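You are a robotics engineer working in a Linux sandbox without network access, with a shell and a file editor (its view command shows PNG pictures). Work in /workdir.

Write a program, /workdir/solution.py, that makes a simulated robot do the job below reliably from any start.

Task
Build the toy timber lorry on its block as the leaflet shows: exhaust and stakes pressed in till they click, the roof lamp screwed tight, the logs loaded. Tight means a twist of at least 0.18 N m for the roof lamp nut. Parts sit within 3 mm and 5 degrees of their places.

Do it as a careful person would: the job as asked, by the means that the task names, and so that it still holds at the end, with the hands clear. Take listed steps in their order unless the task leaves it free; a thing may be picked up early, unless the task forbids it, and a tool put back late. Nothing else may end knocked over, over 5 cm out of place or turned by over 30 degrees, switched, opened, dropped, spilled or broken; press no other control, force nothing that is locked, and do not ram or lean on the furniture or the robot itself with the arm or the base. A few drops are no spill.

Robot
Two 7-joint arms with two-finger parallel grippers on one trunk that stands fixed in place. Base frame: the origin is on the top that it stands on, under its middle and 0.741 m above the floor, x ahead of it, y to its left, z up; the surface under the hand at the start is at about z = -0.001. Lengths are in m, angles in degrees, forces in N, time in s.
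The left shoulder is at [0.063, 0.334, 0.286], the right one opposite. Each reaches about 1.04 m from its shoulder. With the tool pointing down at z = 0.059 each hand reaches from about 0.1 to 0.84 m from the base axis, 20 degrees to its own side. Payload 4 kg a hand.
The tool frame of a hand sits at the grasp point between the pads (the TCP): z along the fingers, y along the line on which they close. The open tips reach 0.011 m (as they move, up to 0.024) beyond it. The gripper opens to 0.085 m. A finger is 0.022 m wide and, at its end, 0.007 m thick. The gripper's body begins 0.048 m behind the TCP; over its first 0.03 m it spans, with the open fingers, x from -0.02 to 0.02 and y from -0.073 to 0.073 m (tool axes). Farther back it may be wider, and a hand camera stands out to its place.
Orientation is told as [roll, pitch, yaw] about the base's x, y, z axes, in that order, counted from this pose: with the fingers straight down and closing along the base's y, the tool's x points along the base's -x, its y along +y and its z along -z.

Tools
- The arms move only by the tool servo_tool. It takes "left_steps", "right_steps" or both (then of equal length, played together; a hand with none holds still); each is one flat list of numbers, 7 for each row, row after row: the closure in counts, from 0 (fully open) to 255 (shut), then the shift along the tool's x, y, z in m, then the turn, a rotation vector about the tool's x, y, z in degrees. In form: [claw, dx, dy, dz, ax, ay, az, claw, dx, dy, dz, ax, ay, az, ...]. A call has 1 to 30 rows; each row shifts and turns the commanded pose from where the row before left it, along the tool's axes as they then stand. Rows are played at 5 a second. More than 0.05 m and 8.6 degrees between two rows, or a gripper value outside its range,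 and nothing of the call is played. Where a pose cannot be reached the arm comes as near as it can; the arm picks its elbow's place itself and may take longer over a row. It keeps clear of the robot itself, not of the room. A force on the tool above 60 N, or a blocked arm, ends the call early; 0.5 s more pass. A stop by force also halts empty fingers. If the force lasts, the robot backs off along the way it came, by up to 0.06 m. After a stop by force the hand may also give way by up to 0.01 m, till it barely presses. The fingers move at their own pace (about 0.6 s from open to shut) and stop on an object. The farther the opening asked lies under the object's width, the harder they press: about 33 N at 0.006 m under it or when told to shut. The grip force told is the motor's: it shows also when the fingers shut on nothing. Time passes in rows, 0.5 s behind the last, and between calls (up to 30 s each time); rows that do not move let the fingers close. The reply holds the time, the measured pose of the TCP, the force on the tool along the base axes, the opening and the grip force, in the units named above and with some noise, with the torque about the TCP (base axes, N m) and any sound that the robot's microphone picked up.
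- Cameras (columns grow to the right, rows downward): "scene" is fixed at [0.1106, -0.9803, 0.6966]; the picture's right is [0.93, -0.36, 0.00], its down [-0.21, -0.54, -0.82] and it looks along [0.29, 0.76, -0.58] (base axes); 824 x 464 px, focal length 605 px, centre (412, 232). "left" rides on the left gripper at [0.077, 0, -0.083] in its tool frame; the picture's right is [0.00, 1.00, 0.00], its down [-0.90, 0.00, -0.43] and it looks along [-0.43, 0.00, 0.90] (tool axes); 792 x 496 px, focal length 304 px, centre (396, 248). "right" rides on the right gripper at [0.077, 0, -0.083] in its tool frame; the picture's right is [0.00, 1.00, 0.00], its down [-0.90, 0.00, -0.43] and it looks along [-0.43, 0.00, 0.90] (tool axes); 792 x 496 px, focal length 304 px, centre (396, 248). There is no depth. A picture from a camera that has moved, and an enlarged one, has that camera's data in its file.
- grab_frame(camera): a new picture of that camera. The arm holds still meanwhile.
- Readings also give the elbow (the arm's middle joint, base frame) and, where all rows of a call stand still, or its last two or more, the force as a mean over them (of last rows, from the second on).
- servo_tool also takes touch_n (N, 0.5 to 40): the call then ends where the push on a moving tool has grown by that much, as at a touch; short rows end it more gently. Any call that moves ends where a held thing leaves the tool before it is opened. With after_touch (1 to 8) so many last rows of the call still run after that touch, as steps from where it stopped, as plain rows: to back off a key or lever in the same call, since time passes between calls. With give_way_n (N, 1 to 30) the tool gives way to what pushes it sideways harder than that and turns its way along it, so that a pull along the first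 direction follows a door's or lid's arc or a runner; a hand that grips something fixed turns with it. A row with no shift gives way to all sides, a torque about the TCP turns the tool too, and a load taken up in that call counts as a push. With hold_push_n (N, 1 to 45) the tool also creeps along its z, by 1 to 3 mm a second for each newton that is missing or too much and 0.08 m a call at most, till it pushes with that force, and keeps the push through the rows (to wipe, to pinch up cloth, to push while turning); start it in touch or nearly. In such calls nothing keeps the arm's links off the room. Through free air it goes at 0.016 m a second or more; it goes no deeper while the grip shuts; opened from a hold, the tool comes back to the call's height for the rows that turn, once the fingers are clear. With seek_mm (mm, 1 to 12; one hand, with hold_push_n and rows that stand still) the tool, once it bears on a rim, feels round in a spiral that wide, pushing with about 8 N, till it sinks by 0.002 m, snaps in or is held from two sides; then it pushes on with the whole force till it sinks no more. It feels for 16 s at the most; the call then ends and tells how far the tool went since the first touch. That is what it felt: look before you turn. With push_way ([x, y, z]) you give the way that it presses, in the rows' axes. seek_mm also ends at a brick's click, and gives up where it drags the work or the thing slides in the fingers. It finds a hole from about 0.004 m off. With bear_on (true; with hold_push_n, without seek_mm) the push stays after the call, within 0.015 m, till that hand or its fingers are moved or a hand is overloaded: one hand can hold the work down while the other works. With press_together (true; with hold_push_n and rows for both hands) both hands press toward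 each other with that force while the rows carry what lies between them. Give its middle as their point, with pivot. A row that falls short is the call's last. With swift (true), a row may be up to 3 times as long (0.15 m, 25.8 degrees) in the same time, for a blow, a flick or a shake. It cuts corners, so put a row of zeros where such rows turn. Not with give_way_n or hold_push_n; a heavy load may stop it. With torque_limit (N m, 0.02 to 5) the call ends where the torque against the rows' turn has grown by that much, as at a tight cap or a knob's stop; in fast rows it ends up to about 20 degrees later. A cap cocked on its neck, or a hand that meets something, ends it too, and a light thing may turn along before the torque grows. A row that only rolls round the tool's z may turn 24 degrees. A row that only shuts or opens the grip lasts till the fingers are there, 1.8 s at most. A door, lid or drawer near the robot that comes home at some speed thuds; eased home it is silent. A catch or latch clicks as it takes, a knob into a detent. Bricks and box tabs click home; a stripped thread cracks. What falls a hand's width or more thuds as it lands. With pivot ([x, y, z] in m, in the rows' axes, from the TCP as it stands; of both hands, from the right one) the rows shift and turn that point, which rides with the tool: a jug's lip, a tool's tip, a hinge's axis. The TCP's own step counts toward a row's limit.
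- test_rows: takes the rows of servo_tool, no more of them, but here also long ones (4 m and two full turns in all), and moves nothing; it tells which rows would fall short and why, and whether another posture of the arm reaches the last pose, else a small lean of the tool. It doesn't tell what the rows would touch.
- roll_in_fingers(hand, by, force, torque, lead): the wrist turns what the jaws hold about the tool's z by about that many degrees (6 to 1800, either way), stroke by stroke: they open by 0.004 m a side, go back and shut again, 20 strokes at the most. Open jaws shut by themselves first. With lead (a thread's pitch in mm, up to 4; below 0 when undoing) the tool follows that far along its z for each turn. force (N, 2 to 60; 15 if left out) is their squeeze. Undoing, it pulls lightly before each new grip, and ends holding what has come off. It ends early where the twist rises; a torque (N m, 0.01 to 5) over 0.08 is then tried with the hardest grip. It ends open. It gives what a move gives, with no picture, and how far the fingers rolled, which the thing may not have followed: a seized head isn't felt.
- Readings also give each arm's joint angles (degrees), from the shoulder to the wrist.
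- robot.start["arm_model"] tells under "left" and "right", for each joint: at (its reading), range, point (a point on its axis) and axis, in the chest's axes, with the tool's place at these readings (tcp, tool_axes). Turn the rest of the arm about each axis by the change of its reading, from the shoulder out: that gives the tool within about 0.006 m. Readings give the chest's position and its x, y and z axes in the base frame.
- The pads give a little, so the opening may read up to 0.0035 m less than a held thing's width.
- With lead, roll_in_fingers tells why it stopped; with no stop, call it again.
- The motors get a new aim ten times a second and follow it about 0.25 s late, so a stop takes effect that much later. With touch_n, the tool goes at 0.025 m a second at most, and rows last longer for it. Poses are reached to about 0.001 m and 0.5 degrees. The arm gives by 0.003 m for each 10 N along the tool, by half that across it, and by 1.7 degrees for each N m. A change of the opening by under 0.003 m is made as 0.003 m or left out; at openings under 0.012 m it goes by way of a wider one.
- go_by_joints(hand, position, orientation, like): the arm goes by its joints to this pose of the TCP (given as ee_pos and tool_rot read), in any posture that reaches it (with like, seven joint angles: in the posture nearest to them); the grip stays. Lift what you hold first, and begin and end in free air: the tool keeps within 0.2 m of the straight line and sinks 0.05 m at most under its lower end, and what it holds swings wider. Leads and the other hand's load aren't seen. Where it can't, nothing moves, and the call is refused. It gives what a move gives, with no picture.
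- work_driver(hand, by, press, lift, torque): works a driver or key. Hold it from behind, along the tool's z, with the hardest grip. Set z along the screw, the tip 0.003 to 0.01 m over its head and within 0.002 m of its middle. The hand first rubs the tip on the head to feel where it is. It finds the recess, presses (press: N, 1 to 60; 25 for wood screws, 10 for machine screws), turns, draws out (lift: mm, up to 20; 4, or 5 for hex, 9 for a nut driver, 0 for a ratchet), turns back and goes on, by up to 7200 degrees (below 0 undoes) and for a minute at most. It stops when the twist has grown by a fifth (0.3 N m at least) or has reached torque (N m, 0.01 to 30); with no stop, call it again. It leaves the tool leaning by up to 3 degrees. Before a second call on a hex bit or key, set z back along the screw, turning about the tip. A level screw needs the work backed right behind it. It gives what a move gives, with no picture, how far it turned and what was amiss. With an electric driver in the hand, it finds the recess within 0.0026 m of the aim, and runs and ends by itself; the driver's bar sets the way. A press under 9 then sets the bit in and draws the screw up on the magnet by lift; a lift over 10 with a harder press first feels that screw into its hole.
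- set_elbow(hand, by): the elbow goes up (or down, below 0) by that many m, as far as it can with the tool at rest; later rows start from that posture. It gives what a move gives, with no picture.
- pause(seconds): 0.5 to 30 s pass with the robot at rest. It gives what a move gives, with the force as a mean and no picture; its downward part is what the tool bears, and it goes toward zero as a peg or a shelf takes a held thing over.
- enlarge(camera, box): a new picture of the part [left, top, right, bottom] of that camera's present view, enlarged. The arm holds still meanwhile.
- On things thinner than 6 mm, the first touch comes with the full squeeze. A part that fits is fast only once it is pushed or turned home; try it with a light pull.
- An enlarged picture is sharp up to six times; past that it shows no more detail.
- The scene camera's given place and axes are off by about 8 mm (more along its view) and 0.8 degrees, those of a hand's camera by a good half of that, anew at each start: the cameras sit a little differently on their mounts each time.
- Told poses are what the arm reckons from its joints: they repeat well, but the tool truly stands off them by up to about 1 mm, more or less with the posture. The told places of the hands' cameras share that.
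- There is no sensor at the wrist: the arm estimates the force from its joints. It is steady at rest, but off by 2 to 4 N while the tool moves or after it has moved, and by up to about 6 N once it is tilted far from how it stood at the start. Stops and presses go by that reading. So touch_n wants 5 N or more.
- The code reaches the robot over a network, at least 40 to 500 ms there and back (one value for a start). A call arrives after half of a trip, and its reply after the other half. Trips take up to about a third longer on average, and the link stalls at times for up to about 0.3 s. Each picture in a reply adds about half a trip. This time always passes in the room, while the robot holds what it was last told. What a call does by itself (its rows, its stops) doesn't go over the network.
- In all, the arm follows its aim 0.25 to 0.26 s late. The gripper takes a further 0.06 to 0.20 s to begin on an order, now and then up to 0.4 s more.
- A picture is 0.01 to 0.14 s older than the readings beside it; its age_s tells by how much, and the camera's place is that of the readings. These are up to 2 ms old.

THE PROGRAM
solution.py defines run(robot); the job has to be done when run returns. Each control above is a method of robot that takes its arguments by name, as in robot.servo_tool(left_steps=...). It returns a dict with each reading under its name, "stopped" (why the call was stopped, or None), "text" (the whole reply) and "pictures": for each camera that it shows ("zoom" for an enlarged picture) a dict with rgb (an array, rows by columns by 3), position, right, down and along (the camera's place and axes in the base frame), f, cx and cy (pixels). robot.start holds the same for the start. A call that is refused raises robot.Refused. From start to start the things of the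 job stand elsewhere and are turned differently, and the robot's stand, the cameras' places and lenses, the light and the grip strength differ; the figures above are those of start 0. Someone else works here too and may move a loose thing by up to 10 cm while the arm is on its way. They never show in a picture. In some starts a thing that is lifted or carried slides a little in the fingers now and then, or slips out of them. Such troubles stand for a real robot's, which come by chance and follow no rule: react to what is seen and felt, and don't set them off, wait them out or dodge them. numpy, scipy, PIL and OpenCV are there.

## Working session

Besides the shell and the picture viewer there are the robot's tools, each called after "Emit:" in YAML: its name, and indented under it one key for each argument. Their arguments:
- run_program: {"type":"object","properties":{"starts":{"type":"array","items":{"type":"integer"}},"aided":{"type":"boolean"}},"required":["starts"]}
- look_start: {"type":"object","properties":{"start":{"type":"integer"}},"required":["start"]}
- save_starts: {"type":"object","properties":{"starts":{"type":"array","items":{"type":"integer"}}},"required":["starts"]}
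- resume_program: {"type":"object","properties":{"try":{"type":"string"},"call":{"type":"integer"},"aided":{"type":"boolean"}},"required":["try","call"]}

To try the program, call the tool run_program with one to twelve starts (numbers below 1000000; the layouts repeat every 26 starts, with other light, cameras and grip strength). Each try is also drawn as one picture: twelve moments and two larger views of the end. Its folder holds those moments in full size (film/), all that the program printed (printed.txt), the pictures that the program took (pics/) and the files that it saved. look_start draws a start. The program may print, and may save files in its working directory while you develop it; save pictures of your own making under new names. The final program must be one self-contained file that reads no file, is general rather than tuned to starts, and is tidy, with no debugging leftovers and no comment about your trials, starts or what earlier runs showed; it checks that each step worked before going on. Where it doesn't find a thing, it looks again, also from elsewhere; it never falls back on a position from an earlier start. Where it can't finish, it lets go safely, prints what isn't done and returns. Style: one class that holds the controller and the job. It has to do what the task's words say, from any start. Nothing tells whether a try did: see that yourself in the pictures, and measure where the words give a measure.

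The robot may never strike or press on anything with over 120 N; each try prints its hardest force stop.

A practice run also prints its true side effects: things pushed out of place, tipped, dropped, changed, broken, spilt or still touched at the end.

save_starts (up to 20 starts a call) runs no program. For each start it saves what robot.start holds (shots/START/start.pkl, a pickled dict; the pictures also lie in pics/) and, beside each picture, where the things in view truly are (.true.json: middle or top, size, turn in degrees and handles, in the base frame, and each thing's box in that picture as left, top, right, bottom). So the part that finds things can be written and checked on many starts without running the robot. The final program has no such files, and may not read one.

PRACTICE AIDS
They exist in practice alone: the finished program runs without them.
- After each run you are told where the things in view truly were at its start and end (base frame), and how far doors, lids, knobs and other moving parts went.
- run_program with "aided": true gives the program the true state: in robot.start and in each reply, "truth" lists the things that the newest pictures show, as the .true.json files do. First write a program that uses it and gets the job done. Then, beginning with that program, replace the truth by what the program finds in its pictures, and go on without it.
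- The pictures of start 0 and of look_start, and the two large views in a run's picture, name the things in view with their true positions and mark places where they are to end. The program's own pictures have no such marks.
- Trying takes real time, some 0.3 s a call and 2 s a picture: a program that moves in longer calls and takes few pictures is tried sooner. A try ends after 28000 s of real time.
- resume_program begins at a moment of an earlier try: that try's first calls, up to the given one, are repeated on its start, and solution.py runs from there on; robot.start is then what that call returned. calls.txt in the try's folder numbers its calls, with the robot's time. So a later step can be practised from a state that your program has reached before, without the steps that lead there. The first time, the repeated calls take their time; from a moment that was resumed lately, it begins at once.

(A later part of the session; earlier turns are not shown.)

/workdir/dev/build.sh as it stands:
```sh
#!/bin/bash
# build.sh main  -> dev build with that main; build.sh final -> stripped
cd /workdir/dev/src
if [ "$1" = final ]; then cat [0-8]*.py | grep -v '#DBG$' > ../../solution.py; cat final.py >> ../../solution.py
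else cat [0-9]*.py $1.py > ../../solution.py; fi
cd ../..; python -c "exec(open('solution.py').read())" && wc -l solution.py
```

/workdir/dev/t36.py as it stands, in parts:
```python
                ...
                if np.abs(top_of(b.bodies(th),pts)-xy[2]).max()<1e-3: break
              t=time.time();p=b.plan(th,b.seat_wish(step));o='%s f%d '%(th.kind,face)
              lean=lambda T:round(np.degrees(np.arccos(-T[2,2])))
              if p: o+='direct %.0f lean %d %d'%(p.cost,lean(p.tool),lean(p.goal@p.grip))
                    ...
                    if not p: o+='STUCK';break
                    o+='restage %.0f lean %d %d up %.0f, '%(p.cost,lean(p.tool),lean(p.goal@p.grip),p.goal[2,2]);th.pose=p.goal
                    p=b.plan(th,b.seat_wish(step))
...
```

```bash
cd /workdir/dev; cat src/60_base.py
```

```text
# ---------------------------------------------------------------- the controller

HANDS = {"left": 1, "right": -1}
OPEN = 0.0853
PICTURE = np.array([792, 496])
SIGHT = np.array([-np.sin(np.radians(9)), 0, np.cos(np.radians(9))])


class Trouble(Exception):
    """A step went wrong; the job may try it again."""


class Unreached(Trouble):
    """The arm could not take up a pose."""


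class LorryBuilder:
    def __init__(self, robot):
        self.robot, self.reading = robot, robot.start
        self.arms = {hand: make_arm(robot.start["arm_model"][hand], robot.start["chest position"]) for hand in HANDS}
        self.claws, self.aims = dict.fromkeys(HANDS, 0), {hand: self.tool(hand) for hand in HANDS}
        self.told_mounts = {hand: inverse(self.tool(hand)) @ camera_of(robot.start["pictures"][hand]) for hand in HANDS}
        self.mounts = dict(self.told_mounts)
        self.lenses = {hand: robot.start["pictures"][hand]["f"] for hand in HANDS}
        self.parked = set()
        self.fixtures = [(STAND, np.eye(4)), (TABLE, shift(z=0.28))]
        self.things, self.held, self.heard, self.trouble = [], None, "", ""
        self.steps = [SimpleNamespace(kind=kind, host=host, place=np.array(place) * MM, depth=depth * MM, part=None, doubt=None)
                      for kind, host, place, depth in STEPS]
        self.board, self.floor, self.avoided, self.block_lost = None, [], [], False

    # ------------------------------------------------------------ readings and moves

    def command(self, name, **arguments):
        try:
            reply = getattr(self.robot, name)(**arguments)
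        except self.robot.Refused as refusal:
            raise Unreached(str(refusal)) from refusal
        if "left_ee_pos" in reply:
            self.reading = reply
        if "hand" in arguments:
            self.aims[arguments["hand"]] = self.tool(arguments["hand"])
        self.heard += " ".join(row for row in reply["text"].splitlines() if row.startswith("heard"))
        self.log_call(name, arguments, reply)  #DBG
        return reply

    def tool(self, hand):
        roll, pitch, yaw = self.reading[hand + "_tool_rot"]
        return tool_pose(self.reading[hand + "_ee_pos"], yaw, pitch, roll)

    def width(self, hand):
        return self.reading[hand + "_width"]

    def joints(self, hand):
        return np.array(self.reading[hand + "_joint angles"], float)

    def set_fingers(self, hand, width):
        self.claws[hand] = int(np.clip(round(255 * (1 - width / OPEN)), 0, 255))
        self.command("servo_tool", **{hand + "_steps": [self.claws[hand]] + [0] * 6})

    def follow(self, hand, poses, stride=0.035, swing=7.5, **options):
        """Moves the tool straight from pose to pose, in rows no longer than the stride, and tells why it stopped."""
        path, rows = [self.aims[hand]], []
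        for pose in poses:
            metres, degrees = offset(pose, path[-1])
            count = int(max(metres / stride, degrees / swing) + 0.999) or 1
            step = difference(pose, path[-1]) / count
            for _ in range(count):
                path.append(nudged(path[-1], step))
                row = inverse(path[-2]) @ path[-1]
                rows.append([self.claws[hand], *row[:3, 3], *np.degrees(rotvec(row))])
        for first in range(0, len(rows), 30):
            stopped = self.command("servo_tool", **{hand + "_steps": np.ravel(rows[first:first + 30]).tolist()}, **options)["stopped"]
            self.note_aim(hand, path[first:first + 31], stopped)
            if stopped or not self.arrived(hand, path[first:first + 31][-1], 0.025, 8):
                return stopped or "fell short"
        return None

    def note_aim(self, hand, path, stopped):
        """Keeps track of the commanded pose, from which the next rows count; the measured one scatters about it."""
        aim, tool = path[-1], self.tool(hand)
        if stopped and "row's line" in stopped:
            poses = [nudged(a, t * difference(b, a)) for a, b in zip(path, path[1:]) for t in np.arange(1, 6) / 5]
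            aim = min(poses, key=lambda pose: np.linalg.norm(pose[:3, 3] - tool[:3, 3]))
        elif stopped:
            aim = tool
        metres, degrees = offset(aim, tool)
        pressing = np.linalg.norm(self.reading[hand + "_contact_force"]) > 4
        if not pressing:
            aim = nudged(aim, difference(tool, aim) * (0.25 if metres < 2.5 * MM and degrees < 1.5 else 1))
        self.aims[hand] = aim

    def arrived(self, hand, goal, metres=4 * MM, degrees=2.0):
        return all(np.less(offset(self.tool(hand), goal), (metres, degrees)))

    def unwind(self, hand, goal):
        """Takes the arm by its joints, in short legs and high up, to the elbow-up posture for a pose."""
        first, last = self.joints(hand), posture(self.arms[hand], goal)[0]
        legs = np.linspace(first, last, int(np.abs(last - first).max() / 70) + 2)[1:]
        for joints, pose in zip(legs, [forward(self.arms[hand], joints) for joints in legs[:-1]] + [goal]):
            angles = Rotation.from_matrix((pose @ DOWN)[:3, :3]).as_euler("xyz", degrees=True)
            self.command("go_by_joints", hand=hand, position=aloft(pose)[:3, 3].tolist(), orientation=angles.tolist(),
                         like=joints.tolist())

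    def raise_elbow(self, hand):
        if elbow_and_wrist(self.arms[hand], self.tool(hand))[0][2] - self.reading[hand + "_elbow"][2] > 0.012:
            self.command("set_elbow", hand=hand, by=0.3)
            self.log("elbow", hand, self.joints(hand), elbow_and_wrist(self.arms[hand], self.tool(hand))[0] - self.reading[hand + "_elbow"])  #DBG

    def bodies(self, *without):
        """Everything known that stands about, as (shape, pose) pairs."""
        return self.fixtures + [(thing.shape, thing.pose) for thing in self.things
                                if thing is not self.held and all(thing is not other for other in without)]

    def load(self, hand):
        """Points, in the tool's axes, that outline what the hand holds."""
        return apply(self.held.in_hand, skin_of(self.held.kind)) if self.held and self.held.hand == hand else None

    def room_for(self, hand, tool, width, bodies, load=None, far=0.03):
        """The least gap that the hand, its forearm and a load, given in the tool's axes, leave to the bodies."""
        model = hand_model(round(width / MM))
        elbow, wrist = elbow_and_wrist(self.arms[hand], tool)
        links = np.r_[np.linspace(apply(tool, -0.24 * Z), wrist, 3), np.linspace(wrist, elbow, 7)[1:5]]
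        own = model.points if load is None else np.r_[model.points, load]
        radii = np.r_[model.radii, np.zeros(len(own) - len(model.radii)), np.full(len(links), 0.05)]
        return clearance(np.r_[apply(tool, own), links], radii, bodies, far)

    def route(self, hand, goal):
        """Poses that lead past the robot's posts and over everything else to above the goal."""
        arm, start = self.arms[hand], self.tool(hand)
        first, last = posture(arm, [start, goal])[0]
        first[6] += 360 * round((self.joints(hand)[6] - first[6]) / 360)
        count = int(max(np.abs(last - first).max() / 6.5, offset(goal, start)[0] / 0.03)) + 2
        poses = [start] + [forward(arm, joints) for joints in np.linspace(first, last, count)[1:-1]] + [goal]
        heights = np.linspace(start[2, 3], goal[2, 3], count)
        stand, *bodies = self.bodies()

        def room(i, obstacles):
            return self.room_for(hand, raised(poses[i], heights[i] - poses[i][2, 3]), self.width(hand), obstacles, self.load(hand))

        for i in range(1, count - 1):
            while room(i, [stand]) < 0.02 and poses[i][0, 3] < 0.35:
                poses[i] = shift(0.01) @ poses[i]
            while room(i, bodies) < 0.02 and heights[i] < 0.5:
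                heights[i] += 0.015
        heights = np.maximum(heights, np.maximum(np.r_[heights[1:], 0], np.r_[0, heights[:-1]]))
        heights = np.minimum(np.maximum.accumulate(heights), np.maximum.accumulate(heights[::-1])[::-1])
        return [raised(pose, height - pose[2, 3]) for pose, height in zip(poses, heights)]

    def travel(self, hand, goal):
        """Takes the hand to a pose in free air, with the other hand out of the way."""
        self.park(next(other for other in HANDS if other != hand))
        self.parked.discard(hand)
        self.fly(hand, goal)

    def fly(self, hand, goal):
        self.raise_elbow(hand)
        path = self.route(hand, goal)
        self.follow(hand, path)
        self.check_hold(hand)
        if not self.arrived(hand, path[-1], 10 * MM, 4):
            self.log("fly by joints", hand, pp(self.tool(hand)), pp(goal), self.joints(hand), posture(self.arms[hand], goal))  #DBG
            self.follow(hand, [aloft(self.tool(hand))])
            self.unwind(hand, goal)
            self.check_hold(hand)
            if not self.arrived(hand, aloft(goal), 10 * MM, 4):
                raise Unreached("the arm does not get there")
        if not self.arrived(hand, goal):
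            self.follow(hand, [goal], 0.02)
        self.check_hold(hand)
        if not self.arrived(hand, goal, 6 * MM, 3):
            raise Unreached("the arm does not get there")

    def park(self, hand):
        if hand not in self.parked:
            rest = tool_pose((0.33, 0.62 * HANDS[hand], 0.35), 180 + 45 * HANDS[hand])
            self.fly(hand, rest)
            if abs(self.joints(hand)[2]) > 30:
                self.log("unwind", hand, self.joints(hand))  #DBG
                self.unwind(hand, rest)
            self.parked.add(hand)

    # ------------------------------------------------------------ pictures

    def enlarge(self, hand, left, top, wide):
        wide = min(wide, PICTURE[0])
        size = PICTURE * wide / PICTURE[0]
        corner = np.clip((left, top), 0, PICTURE - size)
        return self.command("enlarge", camera=hand, box=np.r_[corner, corner + size].tolist())["pictures"]["zoom"]

    def photograph(self, hand, points=None):
        """A view from the hand's camera, enlarged so far that it just shows the points."""
        if points is None:
            picture = self.enlarge(hand, 172, 0, 448)
        else:
            lens = SimpleNamespace(camera=self.tool(hand) @ self.mounts[hand], f=self.lenses[hand], middle=PICTURE / 2)
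            pixels = np.clip(project(lens, points)[0], 0, PICTURE)
            size = PICTURE * max((np.ptp(pixels, axis=0) / PICTURE).max(), 1 / 6)
            picture = self.enlarge(hand, *(pixels.min(axis=0) + pixels.max(axis=0) - size) / 2, size[0])
        tool = camera_of(picture) @ inverse(self.told_mounts[hand])
        view = make_view(picture, tool @ self.mounts[hand], [(hand_model(round(self.width(hand) / MM)), tool)])
        view.tool = tool
        if self.floor:
            note_backdrop(view, self.board, self.fixtures[:2])
        self.log_view(hand, picture, view)  #DBG
        return view

    def settle(self):
        self.command("pause", seconds=0.6)

    def calibrate(self, hand):
        """Finds how the camera truly sits on the hand from the look of the finger pads."""
        self.set_fingers(hand, 0.079)
        self.settle()
        picture = self.enlarge(hand, 216, 215, 360)
        self.log_pads(hand, picture)  #DBG
        self.told_mounts[hand] = inverse(self.tool(hand)) @ camera_of(picture)
        pads, view = pads_shape(self.width(hand)), make_view(picture, self.told_mounts[hand])
        shifts = grid(*[np.arange(-18, 19, 1.5) * MM] * 3)
        scores = match(pads, np.eye(4), shifts, [view], 1.2 * MM)
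        fits = [fit(pads, shift(*shifts[i]), [view], [0.01] * 3 + [0.6] * 3, reach=2 * MM) for i in np.argsort(-scores)[:3]]
        best = max(fits, key=lambda found: found.share)
        self.log("pads", hand, difference(best.pose, np.eye(4)) * ([1e3] * 3 + [57.3] * 3), best.share, scores.max())  #DBG
        self.mounts[hand] = inverse(best.pose) @ self.told_mounts[hand]

    def viewpoint(self, target, span, way=-Z, hands=HANDS):
        """A hand and a tool pose whose camera sees the target from the span, as nearly along the way as can be."""
        angles = grid((-25, 0, 25), (-35, -20, -5, 9, 25, 40), range(0, 360, 15))
        tools = np.tile(np.eye(4), (len(angles), 1, 1))
        tools[:, :3, :3] = Rotation.from_euler("xyz", angles, degrees=True).as_matrix() @ DOWN[:3, :3]
        sights = tools[:, :3, :3] @ SIGHT
        tools[:, :3, 3] = target - span * sights - tools[:, :3, :3] @ self.mounts["left"][:3, 3]
        options = []
        for hand in hands:
            joints, margin = posture(self.arms[hand], tools)
            cost = (np.degrees(np.arccos(np.clip(sights @ way, -1, 1))) / 12 + np.abs(joints - self.joints(hand)).max(axis=1) / 90
                    + strain(joints, margin) + 0.5 * (hand in self.parked))
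            options += [(cost[i], hand, i) for i in np.flatnonzero(margin > 6)]
        bodies = self.bodies()
        for _, hand, i in sorted(options):
            eye = target - span * sights[i]
            if self.room_for(hand, tools[i], self.width(hand), bodies) > 0.02 and not any(
                    cast(shape, apply(inverse(pose), eye), (target - eye)[None] @ pose[:3, :3])[0][0] < 1 - 0.05 / span
                    for shape, pose in bodies if shape is not TABLE):
                return hand, tools[i]
        raise Trouble("no place to look from")

    def look_at(self, target, span, points=None, **wishes):
        hand, tool = self.viewpoint(target, span, **wishes)
        self.travel(hand, tool)
        self.settle()
        return self.photograph(hand, points)

    # ------------------------------------------------------------ the survey

    def wake(self):
        """Lifts both hands above everything and sets up their cameras."""
        for hand in HANDS:
            self.follow(hand, [aloft(self.tool(hand))])
        for hand in sorted(HANDS, key=lambda h: -HANDS[h] * self.tool(h)[1, 3]):
            self.park(hand)
            self.calibrate(hand)

    def overview(self):
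        """Views of the whole board and the table around it, from high up."""
        first = [make_view(picture, camera_of(picture)) for name, picture in self.robot.start["pictures"].items()]
        for view, name in zip(first, self.robot.start["pictures"]):
            if name in HANDS:
                view.covers = [(hand_model(85), view.camera @ inverse(self.told_mounts[name]))]
        views, aims = [], []
        for _ in range(12):
            self.board, score = locate_board(first + views + views)
            self.log("board", self.board[:3, 3], np.degrees(rotvec(self.board)), score)  #DBG
            spots = [spot for spot in apply(self.board, grid((-0.32, 0, 0.32), (-0.14, 0.14), [0]))
                     if all(np.linalg.norm(spot - aim) > 0.07 for aim in aims)]
            if not spots:
                break
            aims.append(min(spots, key=lambda spot: np.linalg.norm(spot - (aims[-1] if aims else Y))))
            views.append(self.look_at(aims[-1], 0.5))
        return views

    def survey(self):
        """Finds the board, the leaflet and all the parts."""
        views = self.overview()
        board = fit_board(self.board, views)
        leaflet = fit_leaflet(board.pose, views)
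        self.log("board", pp(board.pose), board.share, "leaflet", pp(inverse(board.pose) @ leaflet.pose), leaflet.share)  #DBG
        if board.share < 0.55:
            raise Trouble("the parts board is not to be seen")
        self.board = board.pose
        self.floor = [(BOARD, self.board), (TABLE, raised(self.board, -BOARD_THICKNESS))]
        self.fixtures = [(STAND, np.eye(4)), (LEAFLET, leaflet.pose)] + self.floor
        for view in views:
            note_backdrop(view, self.board, self.fixtures[:2])
        for kind in COUNTS:
            self.discover(kind, views, self.ground(apply(self.board, corners((-0.62, -0.42, 0), (0.55, 0.45, 0)))), 0.95)

    # ------------------------------------------------------------ keeping track of the parts

    def of_kind(self, kind):
        return [thing for thing in self.things if thing.kind == kind]

    def screens(self, *without):
        """The bodies that can hide something from a camera."""
        return [body for body in self.bodies(*without) if body[0] is not TABLE]

    def ground(self, around, cell=3 * MM):
        """A grid of spots on the table and the board that spans the given points."""
        xs, ys = (np.arange(low, high, cell) for low, high in zip(around.min(axis=0)[:2], around.max(axis=0)))
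        spots = grid(xs, ys, [0.0])
        lorry = [(thing.shape, thing.pose) for thing in self.things if thing.placed]
        spots[:, 2] = np.maximum(np.minimum(top_of(self.floor, spots), self.board[2, 3]), top_of(lorry, spots))
        return spots.reshape(len(xs), len(ys), 3)

    def discover(self, kind, views, spots, sure=np.inf):
        """Adds the missing parts of a kind that the views show; a find that is not sure must stand a close look."""
        seen, hints = [thing.pose for thing in self.of_kind(kind)], [self.board @ socket for socket in SOCKETS.get(kind, [])]
        for _ in range(2):
            finds = detect(kind, self.missing(kind), views, spots, self.screens(), seen, hints) if self.missing(kind) else []
            seen += [one.pose for one in finds]
            if all([self.adopt(kind, one.pose, one.rating > sure) for one in finds]):
                break

    def missing(self, kind):
        return COUNTS[kind] - len(self.of_kind(kind))

    def adopt(self, kind, pose, sure):
        thing = SimpleNamespace(kind=kind, shape=SHAPES[kind], pose=pose, placed=False, clear=False, tries=0)
        self.things.append(thing)
        self.log("found", kind, pp(pose), sure, self.error(thing))  #DBG
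        try:
            sure = sure or self.refit(thing, [self.look_at(apply(pose, thing.shape.heart), 0.2 + thing.shape.size,
                                                           self.around(thing), way=unit(0.3 * pose[:3, 1] * (1, 1, 0) - Z))])
        except Trouble:
            sure = False
        if not sure:
            self.forget(thing)
        return sure

    def forget(self, thing):
        self.things = [other for other in self.things if other is not thing]

    def search(self, kind, near):
        """Looks for a missing part: about the given point first, then farther and farther around it."""
        missing = self.missing(kind)
        ring = [turn(Z, angle)[:3, 0] for angle in (0, 90, 180, 270)]
        aims = [(near, 0.36, -Z), (near, 0.36, unit(0.5 * Y - Z)), (near, 0.36, unit(-0.5 * Y - Z))]
        aims += [(near + 0.2 * way, 0.42, -Z) for way in ring]
        aims += [(spot, 0.5, -Z) for spot in apply(self.board, grid((-0.42, -0.14, 0.14, 0.42), (-0.24, 0.16), [0]))]
        views = []
        for aim, span, way in aims:
            aim = np.r_[aim[:2], self.board[2, 3]]
            try:
                views.append(self.look_at(aim, span, way=way))
            except Trouble:
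                continue
            self.discover(kind, views[-3:], self.ground(aim + corners(-0.6 * span * np.ones(3), 0.6 * span * np.ones(3))))
            if self.missing(kind) < missing:
                return
        raise Trouble(f"the {kind} is nowhere to be seen")

    def repose(self, thing, pose):
        """The nearest pose in which a loose part would stand in its socket or rest on level ground."""
        for socket in SOCKETS.get(thing.kind, []):
            if offset(pose, self.board @ socket)[0] < 8 * MM and pose[2, 2] > 0.95:
                return shift(*pose[:2, 3], (self.board @ socket)[2, 3])
        pose = levelled(thing.kind, pose)
        up = np.abs(pose[2, :3]).argmax()
        axis = np.cross(pose[:3, up] * np.sign(pose[2, up]), Z)
        heart = apply(pose, thing.shape.heart)
        pose = shift(*heart) @ turn(unit(axis), np.degrees(np.arcsin(np.linalg.norm(axis)))) @ shift(*-heart) @ pose
        body = apply(pose, grid(*np.linspace(thing.shape.low, thing.shape.high, 14).T))
        return raised(pose, np.median(top_of(self.bodies(thing), body)) - body[:, 2].min())

    def refit(self, thing, views, reach=0.012):
        """Fits a loose part anew to close views, and notes whether they settle which way round it lies."""
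        kind, shape, others, fits = thing.kind, thing.shape, self.screens(thing), []
        heart, free = apply(thing.pose, shape.heart), [6 * MM] * 3 + [10] * 3
        poses = [shift(*heart) @ turn(Z, angle * min(0.1 / shape.size, 4)) @ shift(*-heart) @ thing.pose for angle in range(-2, 3)]
        start = best_match(shape, poses, square(reach, 1.5 * MM, np.arange(-2, 3) * reach / 3), views, 2 * MM, others)[0]
        start = levelled(kind, unspun(kind, fit(shape, start, views, free, others, 3 * MM).pose, thing.pose))
        for pose in [start] if thing.clear else look_alikes(kind, start):
            found = fit(shape, pose, views, free, others, 2 * MM if pose is start else 3 * MM)
            level = fit(shape, self.repose(thing, found.pose), views, [6 * MM, 6 * MM, 0.3 * MM, 0.02, 0.02, 10], others, 2 * MM)
            found = level if level.share > found.share - 0.06 else found
            found.pose = levelled(kind, unspun(kind, found.pose, pose))
            found.misfit = red_misfit(shape, found.pose, views, others)
            fits.append(found)
        best, *rivals = sorted(fits, key=lambda found: found.misfit / 2 - found.support)
        colour = colouring(shape, best.pose, views, others)
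        twins = [other.pose for other in self.of_kind(kind) if other is not thing]
        self.log("refit", kind, pp(best.pose), "share %.2f colour %.2f" % (best.share, colour), [(round(f.support), round(f.misfit)) for f in [best] + rivals[:4]], self.error(thing, best.pose))  #DBG
        if best.share + 0.5 * min(colour, 0.5) < 0.72 or not apart(shape, best.pose, twins):
            return False

        def beaten(rival):
            same_up = rival.pose[:3, 2] @ best.pose[:3, 2] > 0.95
            if offset(unspun(kind, rival.pose, best.pose), best.pose)[1] < 18 or rival.misfit - best.misfit > 50:
                return True
            return best.support - rival.support > (4 if kind in SPINS else 9) and not (same_up and "red" in shape.paint)

        thing.pose, thing.clear = best.pose, all(map(beaten, rivals))
        return True

    def around(self, thing, margin=0.02):
        return apply(thing.pose, corners(thing.shape.low - margin, thing.shape.high + margin))

    def lose(self, thing, near):
        self.forget(thing)
        self.search(thing.kind, near)

    def locate(self, thing, views, reach=0.012):
        """Refits a loose part; one that has gone is searched for."""
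        if not self.refit(thing, views, reach):
            self.lose(thing, thing.pose[:3, 3])
            raise Trouble(f"the {thing.kind} is not where it was")

    def inspect(self, thing, views=()):
        """Looks at a part from several sides, until it is plain which way round it lies."""
        views, front = list(views), np.degrees(np.arctan2(thing.pose[1, 0], thing.pose[0, 0]))
        for turns in (35, 200, 110, 290):
            way = unit(-Z - 0.65 * turn(Z, front + turns)[:3, 0])
            views.append(self.look_at(apply(thing.pose, thing.shape.heart), max(0.22, 2.6 * thing.shape.size),
                                      self.around(thing), way=way))
            self.locate(thing, views)
            if thing.clear and len(views) > 1:
                return
        thing.clear = True
```

```bash
cd /workdir/dev; cat src/75_mount.py src/90_dev.py src/main.py src/final.py; cat t22.py
```

```text
    def held_view(self, hand, points):
        """A view of the held part together with the given points."""
        self.settle()
        self.check_hold(hand)
        thing = self.held
        thing.pose = self.tool(hand) @ thing.in_hand
        view = self.photograph(hand, np.r_[self.around(thing, 0.012), points])
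        thing.clear = self.fit_in_hand(view)
        view.covers.append((thing.shape, view.tool @ thing.in_hand))
        return view

    def feel_down(self, hand, tool, start, end=-2.5 * MM, force=6):
        """Lowers the tool from one height over a pose toward another; tells the height at which it comes to bear."""
        self.follow(hand, [raised(tool, start + 2 * MM)], 4 * MM, 2)
        self.follow(hand, [raised(tool, start)], 1.2 * MM, 2)
        heights = [start]
        while heights[-1] > end:
            heights.append(heights[-1] - (3 * MM if 0.014 < heights[-1] < start - 0.018 else MM))
        self.follow(hand, [raised(tool, height) for height in heights[1:]], touch_n=force)
        self.check_hold(hand)
        self.log("  down", pp(inverse(tool) @ self.tool(hand)), self.reading[hand + "_contact_force"])  #DBG
        return self.tool(hand)[2, 3] - tool[2, 3]

    def put_down(self):
        """Lays the held part down on a bare piece of the board."""
        thing, hand = self.held, self.held.hand
        self.lift(hand)
        wish = self.rest_wish(thing, 3, symmetries(thing.kind))
        for _ in range(8):
            tools = wish.goals @ inverse(thing.in_hand)
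            costs = self.stances(hand, tools, wish.lift) + wish.costs
            _, i, _ = self.best_stance(hand, tools, costs, thing.width, (6 * MM,), self.bodies(), np.inf)
            if i is None:
                break
            goal = wish.goals[i]
            self.log("put down at", pp(goal), "tool", pp(tools[i]))  #DBG
            site = apply(goal, grid(*np.linspace(thing.shape.low - 0.01, thing.shape.high + 0.01, 9).T))
            site[:, 2] = self.board[2, 3]
            try:
                self.go_to(hand, raised(tools[i], 0.05))
            except Unreached:
                site = None
            if site is not None:
                view = self.held_view(hand, site)
                seen = site[in_sight(view, site, self.screens())]
                if (np.abs(hues_at(view, seen) - view.mat)[:, 1] > 0.12).sum() <= 0.08 * len(seen):
                    self.feel_down(hand, goal @ inverse(thing.in_hand), 8 * MM if thing.clear else 0.045, -6 * MM)
                    return self.let_go(hand)
            wish.costs[np.linalg.norm(wish.goals[:, :2, 3] - goal[:2, 3], axis=1) < 0.05] = np.inf
        self.follow(hand, [raised(self.tool(hand), self.board[2, 3] - self.tool(hand)[2, 3])], 4 * MM, touch_n=6)
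        self.let_go(hand)

    def clear_way(self, thing, wish):
        """Lays aside a loose part that keeps the hand from meeting the wish for this one."""
        loose = [other for other in self.things if not other.placed and other is not thing]
        plan = self.plan(thing, wish, bodies=self.bodies(thing, *loose))
        for other in loose if plan else []:
            if any(np.isinf(self.crowding(plan.hand, tool, plan.width, plan.opening, [(other.shape, other.pose)]))
                   for tool in (plan.tool, plan.goal @ plan.grip)) and self.lay_anew(other):
                return True
        return False

    def lay_anew(self, thing):
        """Takes a part up in any way and lays it down where, and as, it is easier to grip."""
        if self.take(thing, self.rest_wish(thing, 2, symmetries(thing.kind)[::9])):
            self.put_down()
            return True
        return False

    def fetch(self, step):
        """Takes up a part for the step and tells the plan; None if something had to be found or moved first."""
        wish = self.seat_wish(step)
        loose = sorted((thing for thing in self.of_kind(step.kind) if not thing.placed),
                       key=lambda thing: (thing.tries, offset(thing.pose, self.seat(step))[0]))
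        if not loose:
            return self.search(step.kind, self.board[:3, 3])
        for thing in loose:
            thing.tries += 1
            plan = self.take(thing, wish)
            if plan:
                return plan
        for thing in loose:
            self.inspect(thing)
            plan = self.take(thing, wish)
            if plan or self.clear_way(thing, wish) or self.lay_anew(thing):
                return plan
        if not any(self.clear_way(thing, self.rest_wish(thing, 2, symmetries(thing.kind)[::9])) for thing in loose):
            raise Trouble(f"the {step.kind} lies where no hand can grip it")

    # ------------------------------------------------------------ putting a part on the lorry

    def fit_lorry(self, views, host="block", reach=0.03):
        """Fits the block with what is built on it, and then the part that takes the next one."""
        built, block = [thing for thing in self.things if thing.placed], self.of_kind("block")[0]
        whole = merged([(block.shape, np.zeros(3))] + [(step.part.shape, step.place) for step in self.steps
                                                       if step.part and step.kind not in LOOSE_FITS])
        others, level = self.screens(*built), [5 * MM, 5 * MM, 0.5 * MM, 0.1, 0.1, 3]
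        screens = others + [(thing.shape, thing.pose) for thing in built if thing.kind in LOOSE_FITS]
        found = fit(whole, block.pose, views, level, screens, 3 * MM)
        if found.share < 0.68:
            poses = [block.pose @ turn(Z, angle * reach / 0.03) for angle in range(-10, 11)]
            start = best_match(whole, poses, square(reach, reach / 20), views, reach / 15, others, 150)[0]
            found = max(found, fit(whole, start, views, level, others, reach / 10), key=lambda one: one.share - 0.1 * (one is not found))
        self.log("lorry", pp(inverse(block.pose) @ found.pose), "%.2f" % found.share)  #DBG
        if found.share < 0.5:
            return False
        moved = found.pose @ np.linalg.inv(block.pose)
        for thing in built:
            thing.pose = moved @ thing.pose
        if host != "block":
            host = self.of_kind(host)[0]
            host.pose = fit(host.shape, block.pose @ shift(*np.array(ORIGINS[host.kind]) * MM), views,
                            [0.4 * MM, 0.4 * MM, 0.1 * MM, 0.05, 0.05, 0.3], self.screens(host), MM).pose
            self.log("host", host.kind, pp(inverse(block.pose) @ host.pose))  #DBG
        return True

    def lorry_views(self, span, count=2):
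        """Views of the whole lorry from either side."""
        block = self.of_kind("block")[0]
        points = apply(block.pose, corners((-0.45 * span, -0.25 * span, 0), (0.45 * span, 0.25 * span, 0.14)))
        ways = [unit(block.pose[:3, :3] @ way) for way in ((0.15, 0.5, -1), (-0.15, -0.5, -1))]
        return [self.look_at(apply(block.pose, 0.06 * Z), span, points, way=way) for way in ways[:count]]

    def find_lorry(self):
        for span in (0.36, 0.5):
            if self.fit_lorry(self.lorry_views(span), reach=span - 0.3):
                self.block_lost = False
                return
        raise Trouble("the block is nowhere to be seen")

    def seating(self, step, spin):
        """The tool pose that seats the held part, aimed at the mouth of its seat."""
        return raised(self.seat(step) @ shift(z=step.depth) @ spin @ inverse(self.held.in_hand), -step.depth)

    def sight_seat(self, hand, step, views):
        views = views + [self.held_view(hand, apply(self.seat(step), corners((-0.045, -0.04, 0), (0.045, 0.04, 0.01))))]
        if not self.held.clear:
            raise Trouble(f"the {step.kind} is not to be seen in the hand")
        if not self.fit_lorry(views, step.host):
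            self.block_lost = True
            raise Trouble("the block is not where it was")
        return views

    def line_up(self, hand, step, spin):
        """Brings the held part over its seat by sight, and tells the tool pose that seats it."""
        above, views = step.depth + 0.012, []
        hover = raised(self.seating(step, spin), above)
        asides = [raised(shift(*(hover[:3, :2] @ way) * (1, 1, 0)) @ hover, up) for up in (0.015, 0.05)
                  for way in ((-0.03, 0.06), (-0.03, -0.06), (0, 0.06), (0, -0.06), (-0.06, 0))]
        for pose in [pose for pose in asides if self.free(hand, pose)][:1]:
            self.go_to(hand, pose)
            views = self.sight_seat(hand, step, [])
        for _ in range(4):
            self.go_to(hand, raised(self.seating(step, spin), above))
            self.sight_seat(hand, step, views)
            tool = self.seating(step, spin)
            if self.room_for(hand, tool, self.held.width, self.bodies()) < -MM:
                break
            if self.arrived(hand, raised(tool, above), 4 * MM, 3):
                return tool
        raise Trouble(f"the {step.kind} lies badly in the fingers")

    def centred(self, hand, tool, height, way):
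        """Feels to either end of the play that the bolt has in the held part, and tells the tool pose midway."""
        ends = []
        for side in (1, -1):
            self.follow(hand, [raised(shift(*side * 2.5 * MM * way) @ tool, height)], MM)
            ends.append((self.tool(hand) - tool)[:3, 3] @ way)
        self.log("  walls", np.array(ends) / MM)  #DBG
        return shift(*np.mean(ends) * way) @ tool

    def peck(self, hand, step, tool, enough, count):
        """Lowers the held part into its seat; where it catches, tries again a little to the side. Tells if it got in."""
        along, across = self.seat(step)[:3, :2].T
        around = [np.sqrt(k) * 0.6 * MM * turn(Z, 137.5 * k)[:3, 0] for k in range(count)]
        asides, lowest, start = list(around), np.inf, step.depth + 3 * MM
        while asides:
            aside = shift(*asides.pop(0)) @ tool
            height = self.feel_down(hand, aside, start)
            if height < enough:
                return True
            start = height + 3 * MM
            if height < min(lowest, step.depth) - 4 * MM:
                tool, asides, lowest = aside, list(around), height
                if step.depth > 0.05 and abs(step.depth - THREAD - height) < 4 * MM:
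                    tool = self.centred(hand, tool, start, along)
                    asides = [y * MM * across for y in (0, 0.5, -0.5, 0, 0.9, -0.9, 0.3, -0.3, 1.3, -1.3) * 2]
        return False

    def touch_rim(self, hand, step, tool):
        """Feels for the face beside a seat's mouth, and corrects the tool pose along the camera's line of sight."""
        thing, seat = self.held, self.seat(step)
        ways = [unit(tool[:3, 1] * (side, side, 0)) for side in (1, -1)]
        way = max(ways, key=lambda way: self.room_for(hand, raised(shift(*4 * MM * way) @ tool, step.depth), thing.width,
                                                      self.bodies(), far=3 * MM) - MM * way @ seat[:3, 1] * np.sign(step.place[1]))
        error = self.feel_down(hand, shift(*4 * MM * way) @ tool, step.depth + 5 * MM, step.depth - 7 * MM) - step.depth
        sight = apply(thing.in_hand, np.zeros(3)) - self.mounts[hand][:3, 3]
        sight = tool[:3, :3] @ sight
        self.log("  rim error %.1f" % (error / MM))  #DBG
        self.follow(hand, [raised(self.tool(hand), 3 * MM)])
        return shift(*sight / min(sight[2], -0.7 * np.linalg.norm(sight)) * error) @ tool

    def insert(self, hand, step, spin):
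        """Lowers the held part into its seat, or a press fit or the nut into its mouth; tells the tool pose that seats it."""
        for count in (7, 12, 18):
            tool, enough = self.line_up(hand, step, spin), 3 * MM
            if step.kind in PRESS_FITS or step.kind == "nut":
                tool, enough = self.touch_rim(hand, step, tool), step.depth - 2 * MM
            if self.peck(hand, step, tool, enough, count):
                if step.kind in SPINS:
                    return tool
                self.held_view(hand, np.zeros((0, 3)))
                if all(np.less(offset(self.tool(hand) @ self.held.in_hand, self.seat(step)), (3.5 * MM, 2))):
                    return tool
            self.lift(hand)
        raise Trouble(f"the {step.kind} does not go into its seat")

    def push_in(self, hand, tool):
        """Pushes the held press fit down until it clicks or slides in the fingers."""
        at = raised(self.aims[hand], tool[2, 3] - self.aims[hand][2, 3])
        for beyond in (4, 7, 10, 13, 16):
            if self.clicked() or self.tool(hand)[2, 3] < tool[2, 3] - 2.5 * MM:
                break
            self.follow(hand, [raised(at, -beyond * MM)], 1.5 * MM)
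            self.log("  push", beyond, pp(inverse(tool) @ self.tool(hand)), self.reading[hand + "_contact_force"], self.heard)  #DBG
        self.follow(hand, [raised(at, self.tool(hand)[2, 3] - at[2, 3])], 4 * MM)

    def clicked(self):
        return "snap" in self.heard or "click" in self.heard

    def press_top(self, thing):
        """Presses on a part that stands in its hole with the shut fingertips, harder each time until it clicks."""
        top = apply(thing.pose, thing.shape.high * Z) + finger_reach(0) * Z
        hand, tools = thing.hand, np.array([tool_pose(top, yaw) for yaw in range(0, 360, 10)])
        costs = self.stances(hand, tools, 0.04) + np.abs(tools - self.tool(hand)).sum(axis=(1, 2)) / 4
        _, i, _ = self.best_stance(hand, tools, costs, 0, (0,), self.bodies(thing), np.inf)
        if i is None:
            return
        self.go_to(hand, raised(tools[i], 0.035))
        self.set_fingers(hand, 0)
        if self.feel_down(hand, tools[i], 0.015, -7 * MM) > -4 * MM:
            for force in (25, 35, 45):
                if not self.clicked():
                    self.follow(hand, [self.aims[hand]] * 8, hold_push_n=force)
                    self.log("  press", force, pp(inverse(tools[i]) @ self.tool(hand)), self.reading[hand + "_contact_force"], self.heard)  #DBG
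        self.follow(hand, [raised(tools[i], 0.05)], 0.01)
        self.set_fingers(hand, 0.05)

    def screw_down(self, hand):
        """Turns the nut, which stands on the bolt's tip, until it has twice withstood the twist; tells whether it did."""
        thing, self.held = self.held, None
        start, turned, stops = self.tool(hand), 0.0, 0
        for _ in range(10):
            reply = self.command("roll_in_fingers", hand=hand, by=90 if stops else 720, force=20, torque=TWIST, lead=PITCH / MM)
            self.log("ROLL", pp(inverse(start) @ self.tool(hand)), self.width(hand), self.joints(hand)[6], [l for l in reply["text"].splitlines() if not l.startswith(("left", "right", "chest"))], list(reply)[-8:])  #DBG
            turned += abs(reply.get("fingers rolled", 0))
            stops = stops + 1 if "twist" in (reply["stopped"] or "") else 0
            if stops == 2 or "nothing" in (reply["stopped"] or ""):
                break
            self.set_fingers(hand, thing.width + 9 * MM)
            sunk = min(turned / 360 * PITCH, 8 * MM)
            self.follow(hand, [raised(unspun("nut", start, self.tool(hand)), -sunk)], 2 * MM)
        thing.in_hand = inverse(self.tool(hand)) @ raised(start, -8 * MM) @ thing.in_hand
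        self.held = thing
        return stops == 2

    def sits(self, step, thing, views):
        """Whether the views show the part at the step's place."""
        seat = self.seat(step)
        found = fit(thing.shape, seat, views, [2 * MM, 2 * MM, 0.7 * MM, 2, 2, 2], self.screens(thing), 3 * MM)
        pose = unspun(thing.kind, found.pose, seat)
        self.log("SITS", thing.kind, pp(inverse(seat) @ pose), "%.2f" % found.share)  #DBG
        return found.share > (0.45 if thing.kind == "log" else 0.55) and all(np.less(offset(pose, seat), (2.6 * MM, 4)))

    def confirm(self, step, thing):
        """Checks by sight that a part is at its place: from where the hand is, and in doubt from both sides."""
        self.settle()
        if not self.sits(step, thing, [self.photograph(thing.hand, self.around(thing, 0.03))]):
            views = self.lorry_views(0.28)
            if not (self.fit_lorry(views, step.host) and self.sits(step, thing, views)):
                self.locate(thing, views, 0.02)
                raise Trouble(f"the {thing.kind} has not stayed at its place")

    def mount(self, step):
        """Fetches the step's part, puts it in its place and checks it."""
        if self.block_lost:
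            self.find_lorry()
        plan = self.fetch(step)
        if plan is None:
            return
        thing, hand, self.heard, step.doubt = self.held, plan.hand, "", None
        tool = self.insert(hand, step, inverse(self.seat(step)) @ plan.goal)
        if step.kind in PRESS_FITS:
            self.push_in(hand, tool)
        elif step.kind == "nut" and not self.screw_down(hand):
            step.doubt = "it did not get tight"
        self.let_go(hand)
        thing.pose, thing.tries = self.seat(step), -1
        if step.kind in PRESS_FITS and not self.clicked():
            self.press_top(thing)
            step.doubt = None if self.clicked() else "it did not click"
        if step.kind not in PRESS_FITS or step.doubt:
            self.confirm(step, thing)
        step.part, thing.placed = thing, True

    # ------------------------------------------------------------ the job

    def persist(self, action, done, tries):
        """Repeats an action, with the hands emptied first, until it is done."""
        for _ in range(tries):
            if done():
                break
            try:
                if self.held:
                    self.put_down()
                action()
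            except (Trouble, ValueError) as trouble:
                self.log("TROUBLE", trouble, "" if isinstance(trouble, Trouble) else __import__("traceback").format_exc())  #DBG
                self.trouble = str(trouble)
        return done()

    def get_ready(self):
        """Sets up the cameras and finds the block and the parts."""
        self.things = []
        self.wake()
        self.survey()
        for kind in COUNTS:
            self.persist(lambda: self.search(kind, self.board[:3, 3]), lambda: not self.missing(kind), self.missing(kind))
        for block in self.of_kind("block"):
            self.inspect(block)
            block.placed = True

    def build(self):
        if self.persist(self.get_ready, lambda: any(thing.placed for thing in self.things), 3):
            for step in self.steps:
                self.log("=== STEP", step.kind, step.place)  #DBG
                if not self.persist(lambda: self.mount(step), lambda: step.part, 12):
                    step.doubt = self.trouble
                    break
        self.persist(lambda: [self.park(hand) for hand in HANDS], lambda: len(self.parked) == 2, 4)
        if self.steps[-1].part:  #DBG
            views = self.lorry_views(0.28); self.fit_lorry(views); [self.sits(step, step.part, views) for step in self.steps]; [self.park(hand) for hand in HANDS]  #DBG
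        self.report()

    def report(self):
        undone = [f"{step.kind} ({step.doubt})" if step.doubt else step.kind for step in self.steps if step.doubt or not step.part]
        print("Not done: " + ", ".join(undone) if undone else "The lorry is built and loaded.")

import pickle,time
np.set_printoptions(precision=3,suppress=True,linewidth=200)
def pp(T): return '(%s | %s)'%(' '.join('%.1f'%x for x in T[:3,3]*1e3),' '.join('%.1f'%x for x in Rotation.from_matrix(T[:3,:3]).as_euler('xyz',degrees=True)))
import warnings;warnings.filterwarnings('ignore',message='Gimbal')
NAMES={'building block':'block','lorry underframe':'underframe','lorry wheel set':'wheel set','lorry deck':'deck','lorry bonnet':'bonnet','lorry cab':'cab','roof lamp nut':'nut','exhaust stack':'exhaust','yellow log stake':'stake','toy log':'log'}
class Dev(LorryBuilder):
    def __init__(s,robot):
        s.logf=open('log.txt','w');s.nview=0;s.ncall=0;s.truth={};s.t0=time.time()
        super().__init__(robot);s.note_truth(robot.start)
    def log(s,*a): print('[%d %.0fs c%.0f]'%(s.ncall,s.reading['clock'],time.process_time()),*a,file=s.logf,flush=True)
    def note_truth(s,r):
        for t in r.get('truth') or []:
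            s.truth[(t['name'],tuple(t['centre']))]=t
        if r.get('truth'): s.lasttruth=r['truth']
    def log_call(s,name,args,reply):
        s.ncall+=1;s.note_truth(reply)
        extra=reply['text'].split('clock')[0].strip()
        if 'heard' in reply['text']: s.log('  HEARD',[r for r in reply['text'].splitlines() if 'heard' in r])
        if name not in('enlarge','grab_frame') and (reply.get('stopped') or len(extra)>60) and 'as much as was asked' not in extra: s.log('  >',name,'|',str(reply.get('stopped') or extra)[:200].replace('the force on the tool changed by as much as was asked; the commanded pose now lies on the row\'s line, as far along as the tool got','TOUCH').split('; the commanded')[0])
    def save(s,name,picture,**k):
        cv2.imwrite(name+'.png',picture['rgb'][:,:,::-1])
        pickle.dump(dict(pic={a:b for a,b in picture.items() if a!='rgb'},read={a:b for a,b in s.reading.items() if a not in('pictures','text','arm_model')},truth=getattr(s,'lasttruth',None),**k),open(name+'.pkl','wb'))
    def log_view(s,hand,picture,view):
        view.n=s.nview;s.save('v%03d'%s.nview,picture,camera=view.camera,tool=view.tool,hand=hand,width=s.width(hand));s.nview+=1
    def log_pads(s,hand,picture): s.save('pads_%s%d'%(hand,s.ncall),picture,hand=hand)
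    def error(s,thing,pose=None):
        pose=thing.pose if pose is None else pose;c=apply(pose,thing.shape.centre)
        T=[t for t in s.truth.values() if NAMES.get(t['name'])==thing.kind]
        if not T: return ''
        t=min(T,key=lambda t:np.linalg.norm(c-t['centre']))
        return 'err %s yaw %.0f tilt %s'%(((c-t['centre'])*1e3).round(1),(np.degrees(np.arctan2(pose[1,0],pose[0,0]))-t['yaw'])%360-180,t['tilt'])

def run(robot):
    b=Dev(robot)
    try: b.build()
    except Exception:
        import traceback;b.log(traceback.format_exc());print('CRASH')
    finally: pickle.dump(list(b.truth.values()),open('truth.pkl','wb'))


def run(robot):
    LorryBuilder(robot).build()
# offline planning on true layouts
from lib import *
class Off(LorryBuilder):
    def log(s,*a):
        if s.verbose: print('   ',*a)
def make(s):
    st=pickle.load(open(f'/workdir/shots/{s}/start.pkl','rb'));R=SimpleNamespace(start=st);b=Off(R);b.verbose=False;T=shot_truth(s);b.board=true_board(T)
    b.floor=[(BOARD,b.board),(TABLE,raised(b.board,-.01))];b.fixtures=[(STAND,np.eye(4)),(LEAFLET,b.board@shift(0,.193,-.004)@turn(X,60.4))]+b.floor
    for t in T:
        if t['name'] in NAMES:
            k,P=truth_pose(t)
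            if k not in('nut','wheel set') and 5<t['tilt']<40 and k!='log': pass
            b.things.append(SimpleNamespace(kind=k,shape=SHAPES[k],pose=P,placed=k=='block',clear=True,tries=0,t=t))
    if not b.of_kind('exhaust'): b.things.append(SimpleNamespace(kind='exhaust',shape=SHAPES['exhaust'],pose=b.board@SOCKETS['exhaust'][0],placed=False,t={'tilt':0}))
    return b
if __name__=='__main__':
  for s in map(int,sys.argv[1:]):
    b=make(s);out=[];t0=time.time()
    for step in b.steps:
        loose=sorted([t for t in b.of_kind(step.kind) if not t.placed],key=lambda t:offset(t.pose,b.seat(step))[0])
        if not loose:
            out.append(step.kind[:3]+'?');th=SimpleNamespace(kind=step.kind,shape=SHAPES[step.kind]);b.things.append(th)
        else:
            for th in loose:
                p=b.plan(th,b.seat_wish(step))
                if p: break
            if p: out.append('%s%s%.0f'%(step.kind[:3],p.hand[0].upper(),p.cost))
            else:
                th=loose[0];p=b.plan(th,b.rest_wish(th,2,symmetries(th.kind)[::9]));out.append('%s**%s(t%d)'%(step.kind[:3],p and round(p.cost),th.t['tilt']))
        th.pose=b.seat(step);th.placed=True
    print(s,'%.0fs'%(time.time()-t0),' '.join(out),flush=True)
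```

```bash
cd /workdir/dev; ./build.sh main; sed -i 's/np.arccos(-T\[2,2\])/np.arccos(np.clip(-T[2,2],-1,1))/' t36.py; sed -i "s/o='%s f%d '%(th.kind,face)/o='%s f%d k%d at %s '%(th.kind,face,k,pp(th.pose))/" t36.py; sed -i "s/up %.0f, '%(p.cost,lean(p.tool),lean(p.goal@p.grip),p.goal\[2,2\])/up %.0f %s %s, '%(p.cost,lean(p.tool),lean(p.goal@p.grip),p.goal[2,2],p.hand,pp(p.goal))/" t36.py; (timeout 550 python t36.py 1 7 > o1.txt 2>&1 &) ; timeout 550 python t36.py 1 9 > o2.txt 2>&1; sleep 100; cat o1.txt o2.txt
```

```text
2000 solution.py
7 underframe f3 k199 at [519.6  25.3  24. ] [-90.   -0.   84.2] direct 15 lean 30 60 0s
<sys>:0: UserWarning: Gimbal lock detected. Setting third angle to zero since it is not possible to uniquely determine all angles.
/workdir/dev/t36.py:21: UserWarning: Gimbal lock detected. Setting third angle to zero since it is not possible to uniquely determine all angles.
  p=b.plan(th,b.rest_wish(th,2,symmetries(th.kind)[::9]))
7 exhaust f4 k3 at [318.9  -9.3  11. ] [-75.4  90.    0. ] restage 3 lean 0 0 up 0 right [352.1 -21.2  11. ] [-130.  -90.    0.], restage 3 lean 0 0 up 0 right [352.1 -21.2  11. ] [-130.  -90.    0.], restage 3 lean 0 0 up 0 right [352.1 -21.2  11. ] [-130.  -90.    0.],  5s
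7 bonnet f4 k1 at [382.3 -45.8  27.5] [-22.8  90.    0. ] restage 35 lean 0 0 up 0 left [357.9  15.   27.5] [10. 90.  0.], restage 10 lean 30 60 up 1 left [361.6  14.2   4. ] [ 0.  0. 50.], direct 0 lean 0 0 2s
7 cab f3 k0 at [219.1 -18.6  32.6] [ -90.    0. -173.] restage 11 lean 30 60 up 1 left [349.7   6.7   4. ] [  0.   0. -40.], direct 0 lean 0 0 0s
7 stake f4 k2 at [ 551. -176.   10.] [27.4 90.   0. ] STUCK 6s
7 stake f4 k0 at [ 684.4 -175.4   10. ] [153.6  90.    0. ] STUCK 5s
7 stake f4 k9 at [ 507.4 -152.3   10. ] [21.5 90.   0. ] STUCK 6s
7 stake f4 k0 at [ 663.5 -179.1   10. ] [-179.4   90.     0. ] STUCK 7s
9 underframe f3 k24 at [408.5  -0.6  23. ] [ -90.     0.  -111.7] restage 23 lean 30 60 up 1 right [370.3 -77.7   3. ] [  0.   0. -10.], direct 4 lean 0 0 1s
<sys>:0: UserWarning: Gimbal lock detected. Setting third angle to zero since it is not possible to uniquely determine all angles.
9 exhaust f4 k1 at [506.2 218.1  10. ] [170.8  90.    0. ] restage 8 lean 15 15 up 0 left [445.5 -36.7  10. ] [-80.  90.   0.], direct 11 lean 45 45 4s
/workdir/dev/t36.py:21: UserWarning: Gimbal lock detected. Setting third angle to zero since it is not possible to uniquely determine all angles.
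  p=b.plan(th,b.rest_wish(th,2,symmetries(th.kind)[::9]))
9 bonnet f4 k0 at [337.2 255.3  26.5] [55.1 90.   0. ] restage 31 lean 0 0 up 0 right [438.2   1.7  26.5] [10. 90.  0.], restage 31 lean 0 0 up 0 left [438.2   1.7  26.5] [10. 90.  0.], restage 31 lean 0 0 up 0 left [438.2   1.7  26.5] [10. 90.  0.],  4s
9 cab f5 k0 at [406.1 239.8  29.6] [-57.2 -90.    0. ] restage 33 lean 0 0 up 0 right [479.6  -5.6  29.6] [-10. -90.   0.], direct 9 lean 30 60 0s
9 nut f4 k1 at [427.3 206.6  18. ] [87. 90.  0.] restage 45 lean 36 30 up 0 left [461.5   2.8  18. ] [ 20. -90.   0.], restage 39 lean 31 30 up 0 left [421.5 -85.5  18. ] [-130.  -90.    0.], restage 11 lean 60 30 up 1 left [434.8 -68.7   3. ] [ 0.  0. 20.], direct 1 lean 0 0 22s
9 stake f4 k4 at [265.3 -33.1   9. ] [-160.9   90.     0. ] restage 3 lean 0 0 up 0 left [456.7  26.9   9. ] [100.  90.   0.], direct 12 lean 45 45 2s
9 stake f4 k0 at [232.5   8.9   9. ] [157.7  90.    0. ] restage 4 lean 0 0 up 0 left [456.7  26.9   9. ] [ 80. -90.   0.], direct 12 lean 45 45 2s
9 stake f4 k0 at [322.8 -76.7   9. ] [96.4 90.   0. ] restage 4 lean 0 0 up 0 left [456.7  26.9   9. ] [100.  90.   0.], direct 12 lean 45 45 2s
9 stake f4 k0 at [ 237.9 -162.     9. ] [-27.1  90.    0. ] direct 11 lean 60 30 2s
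```

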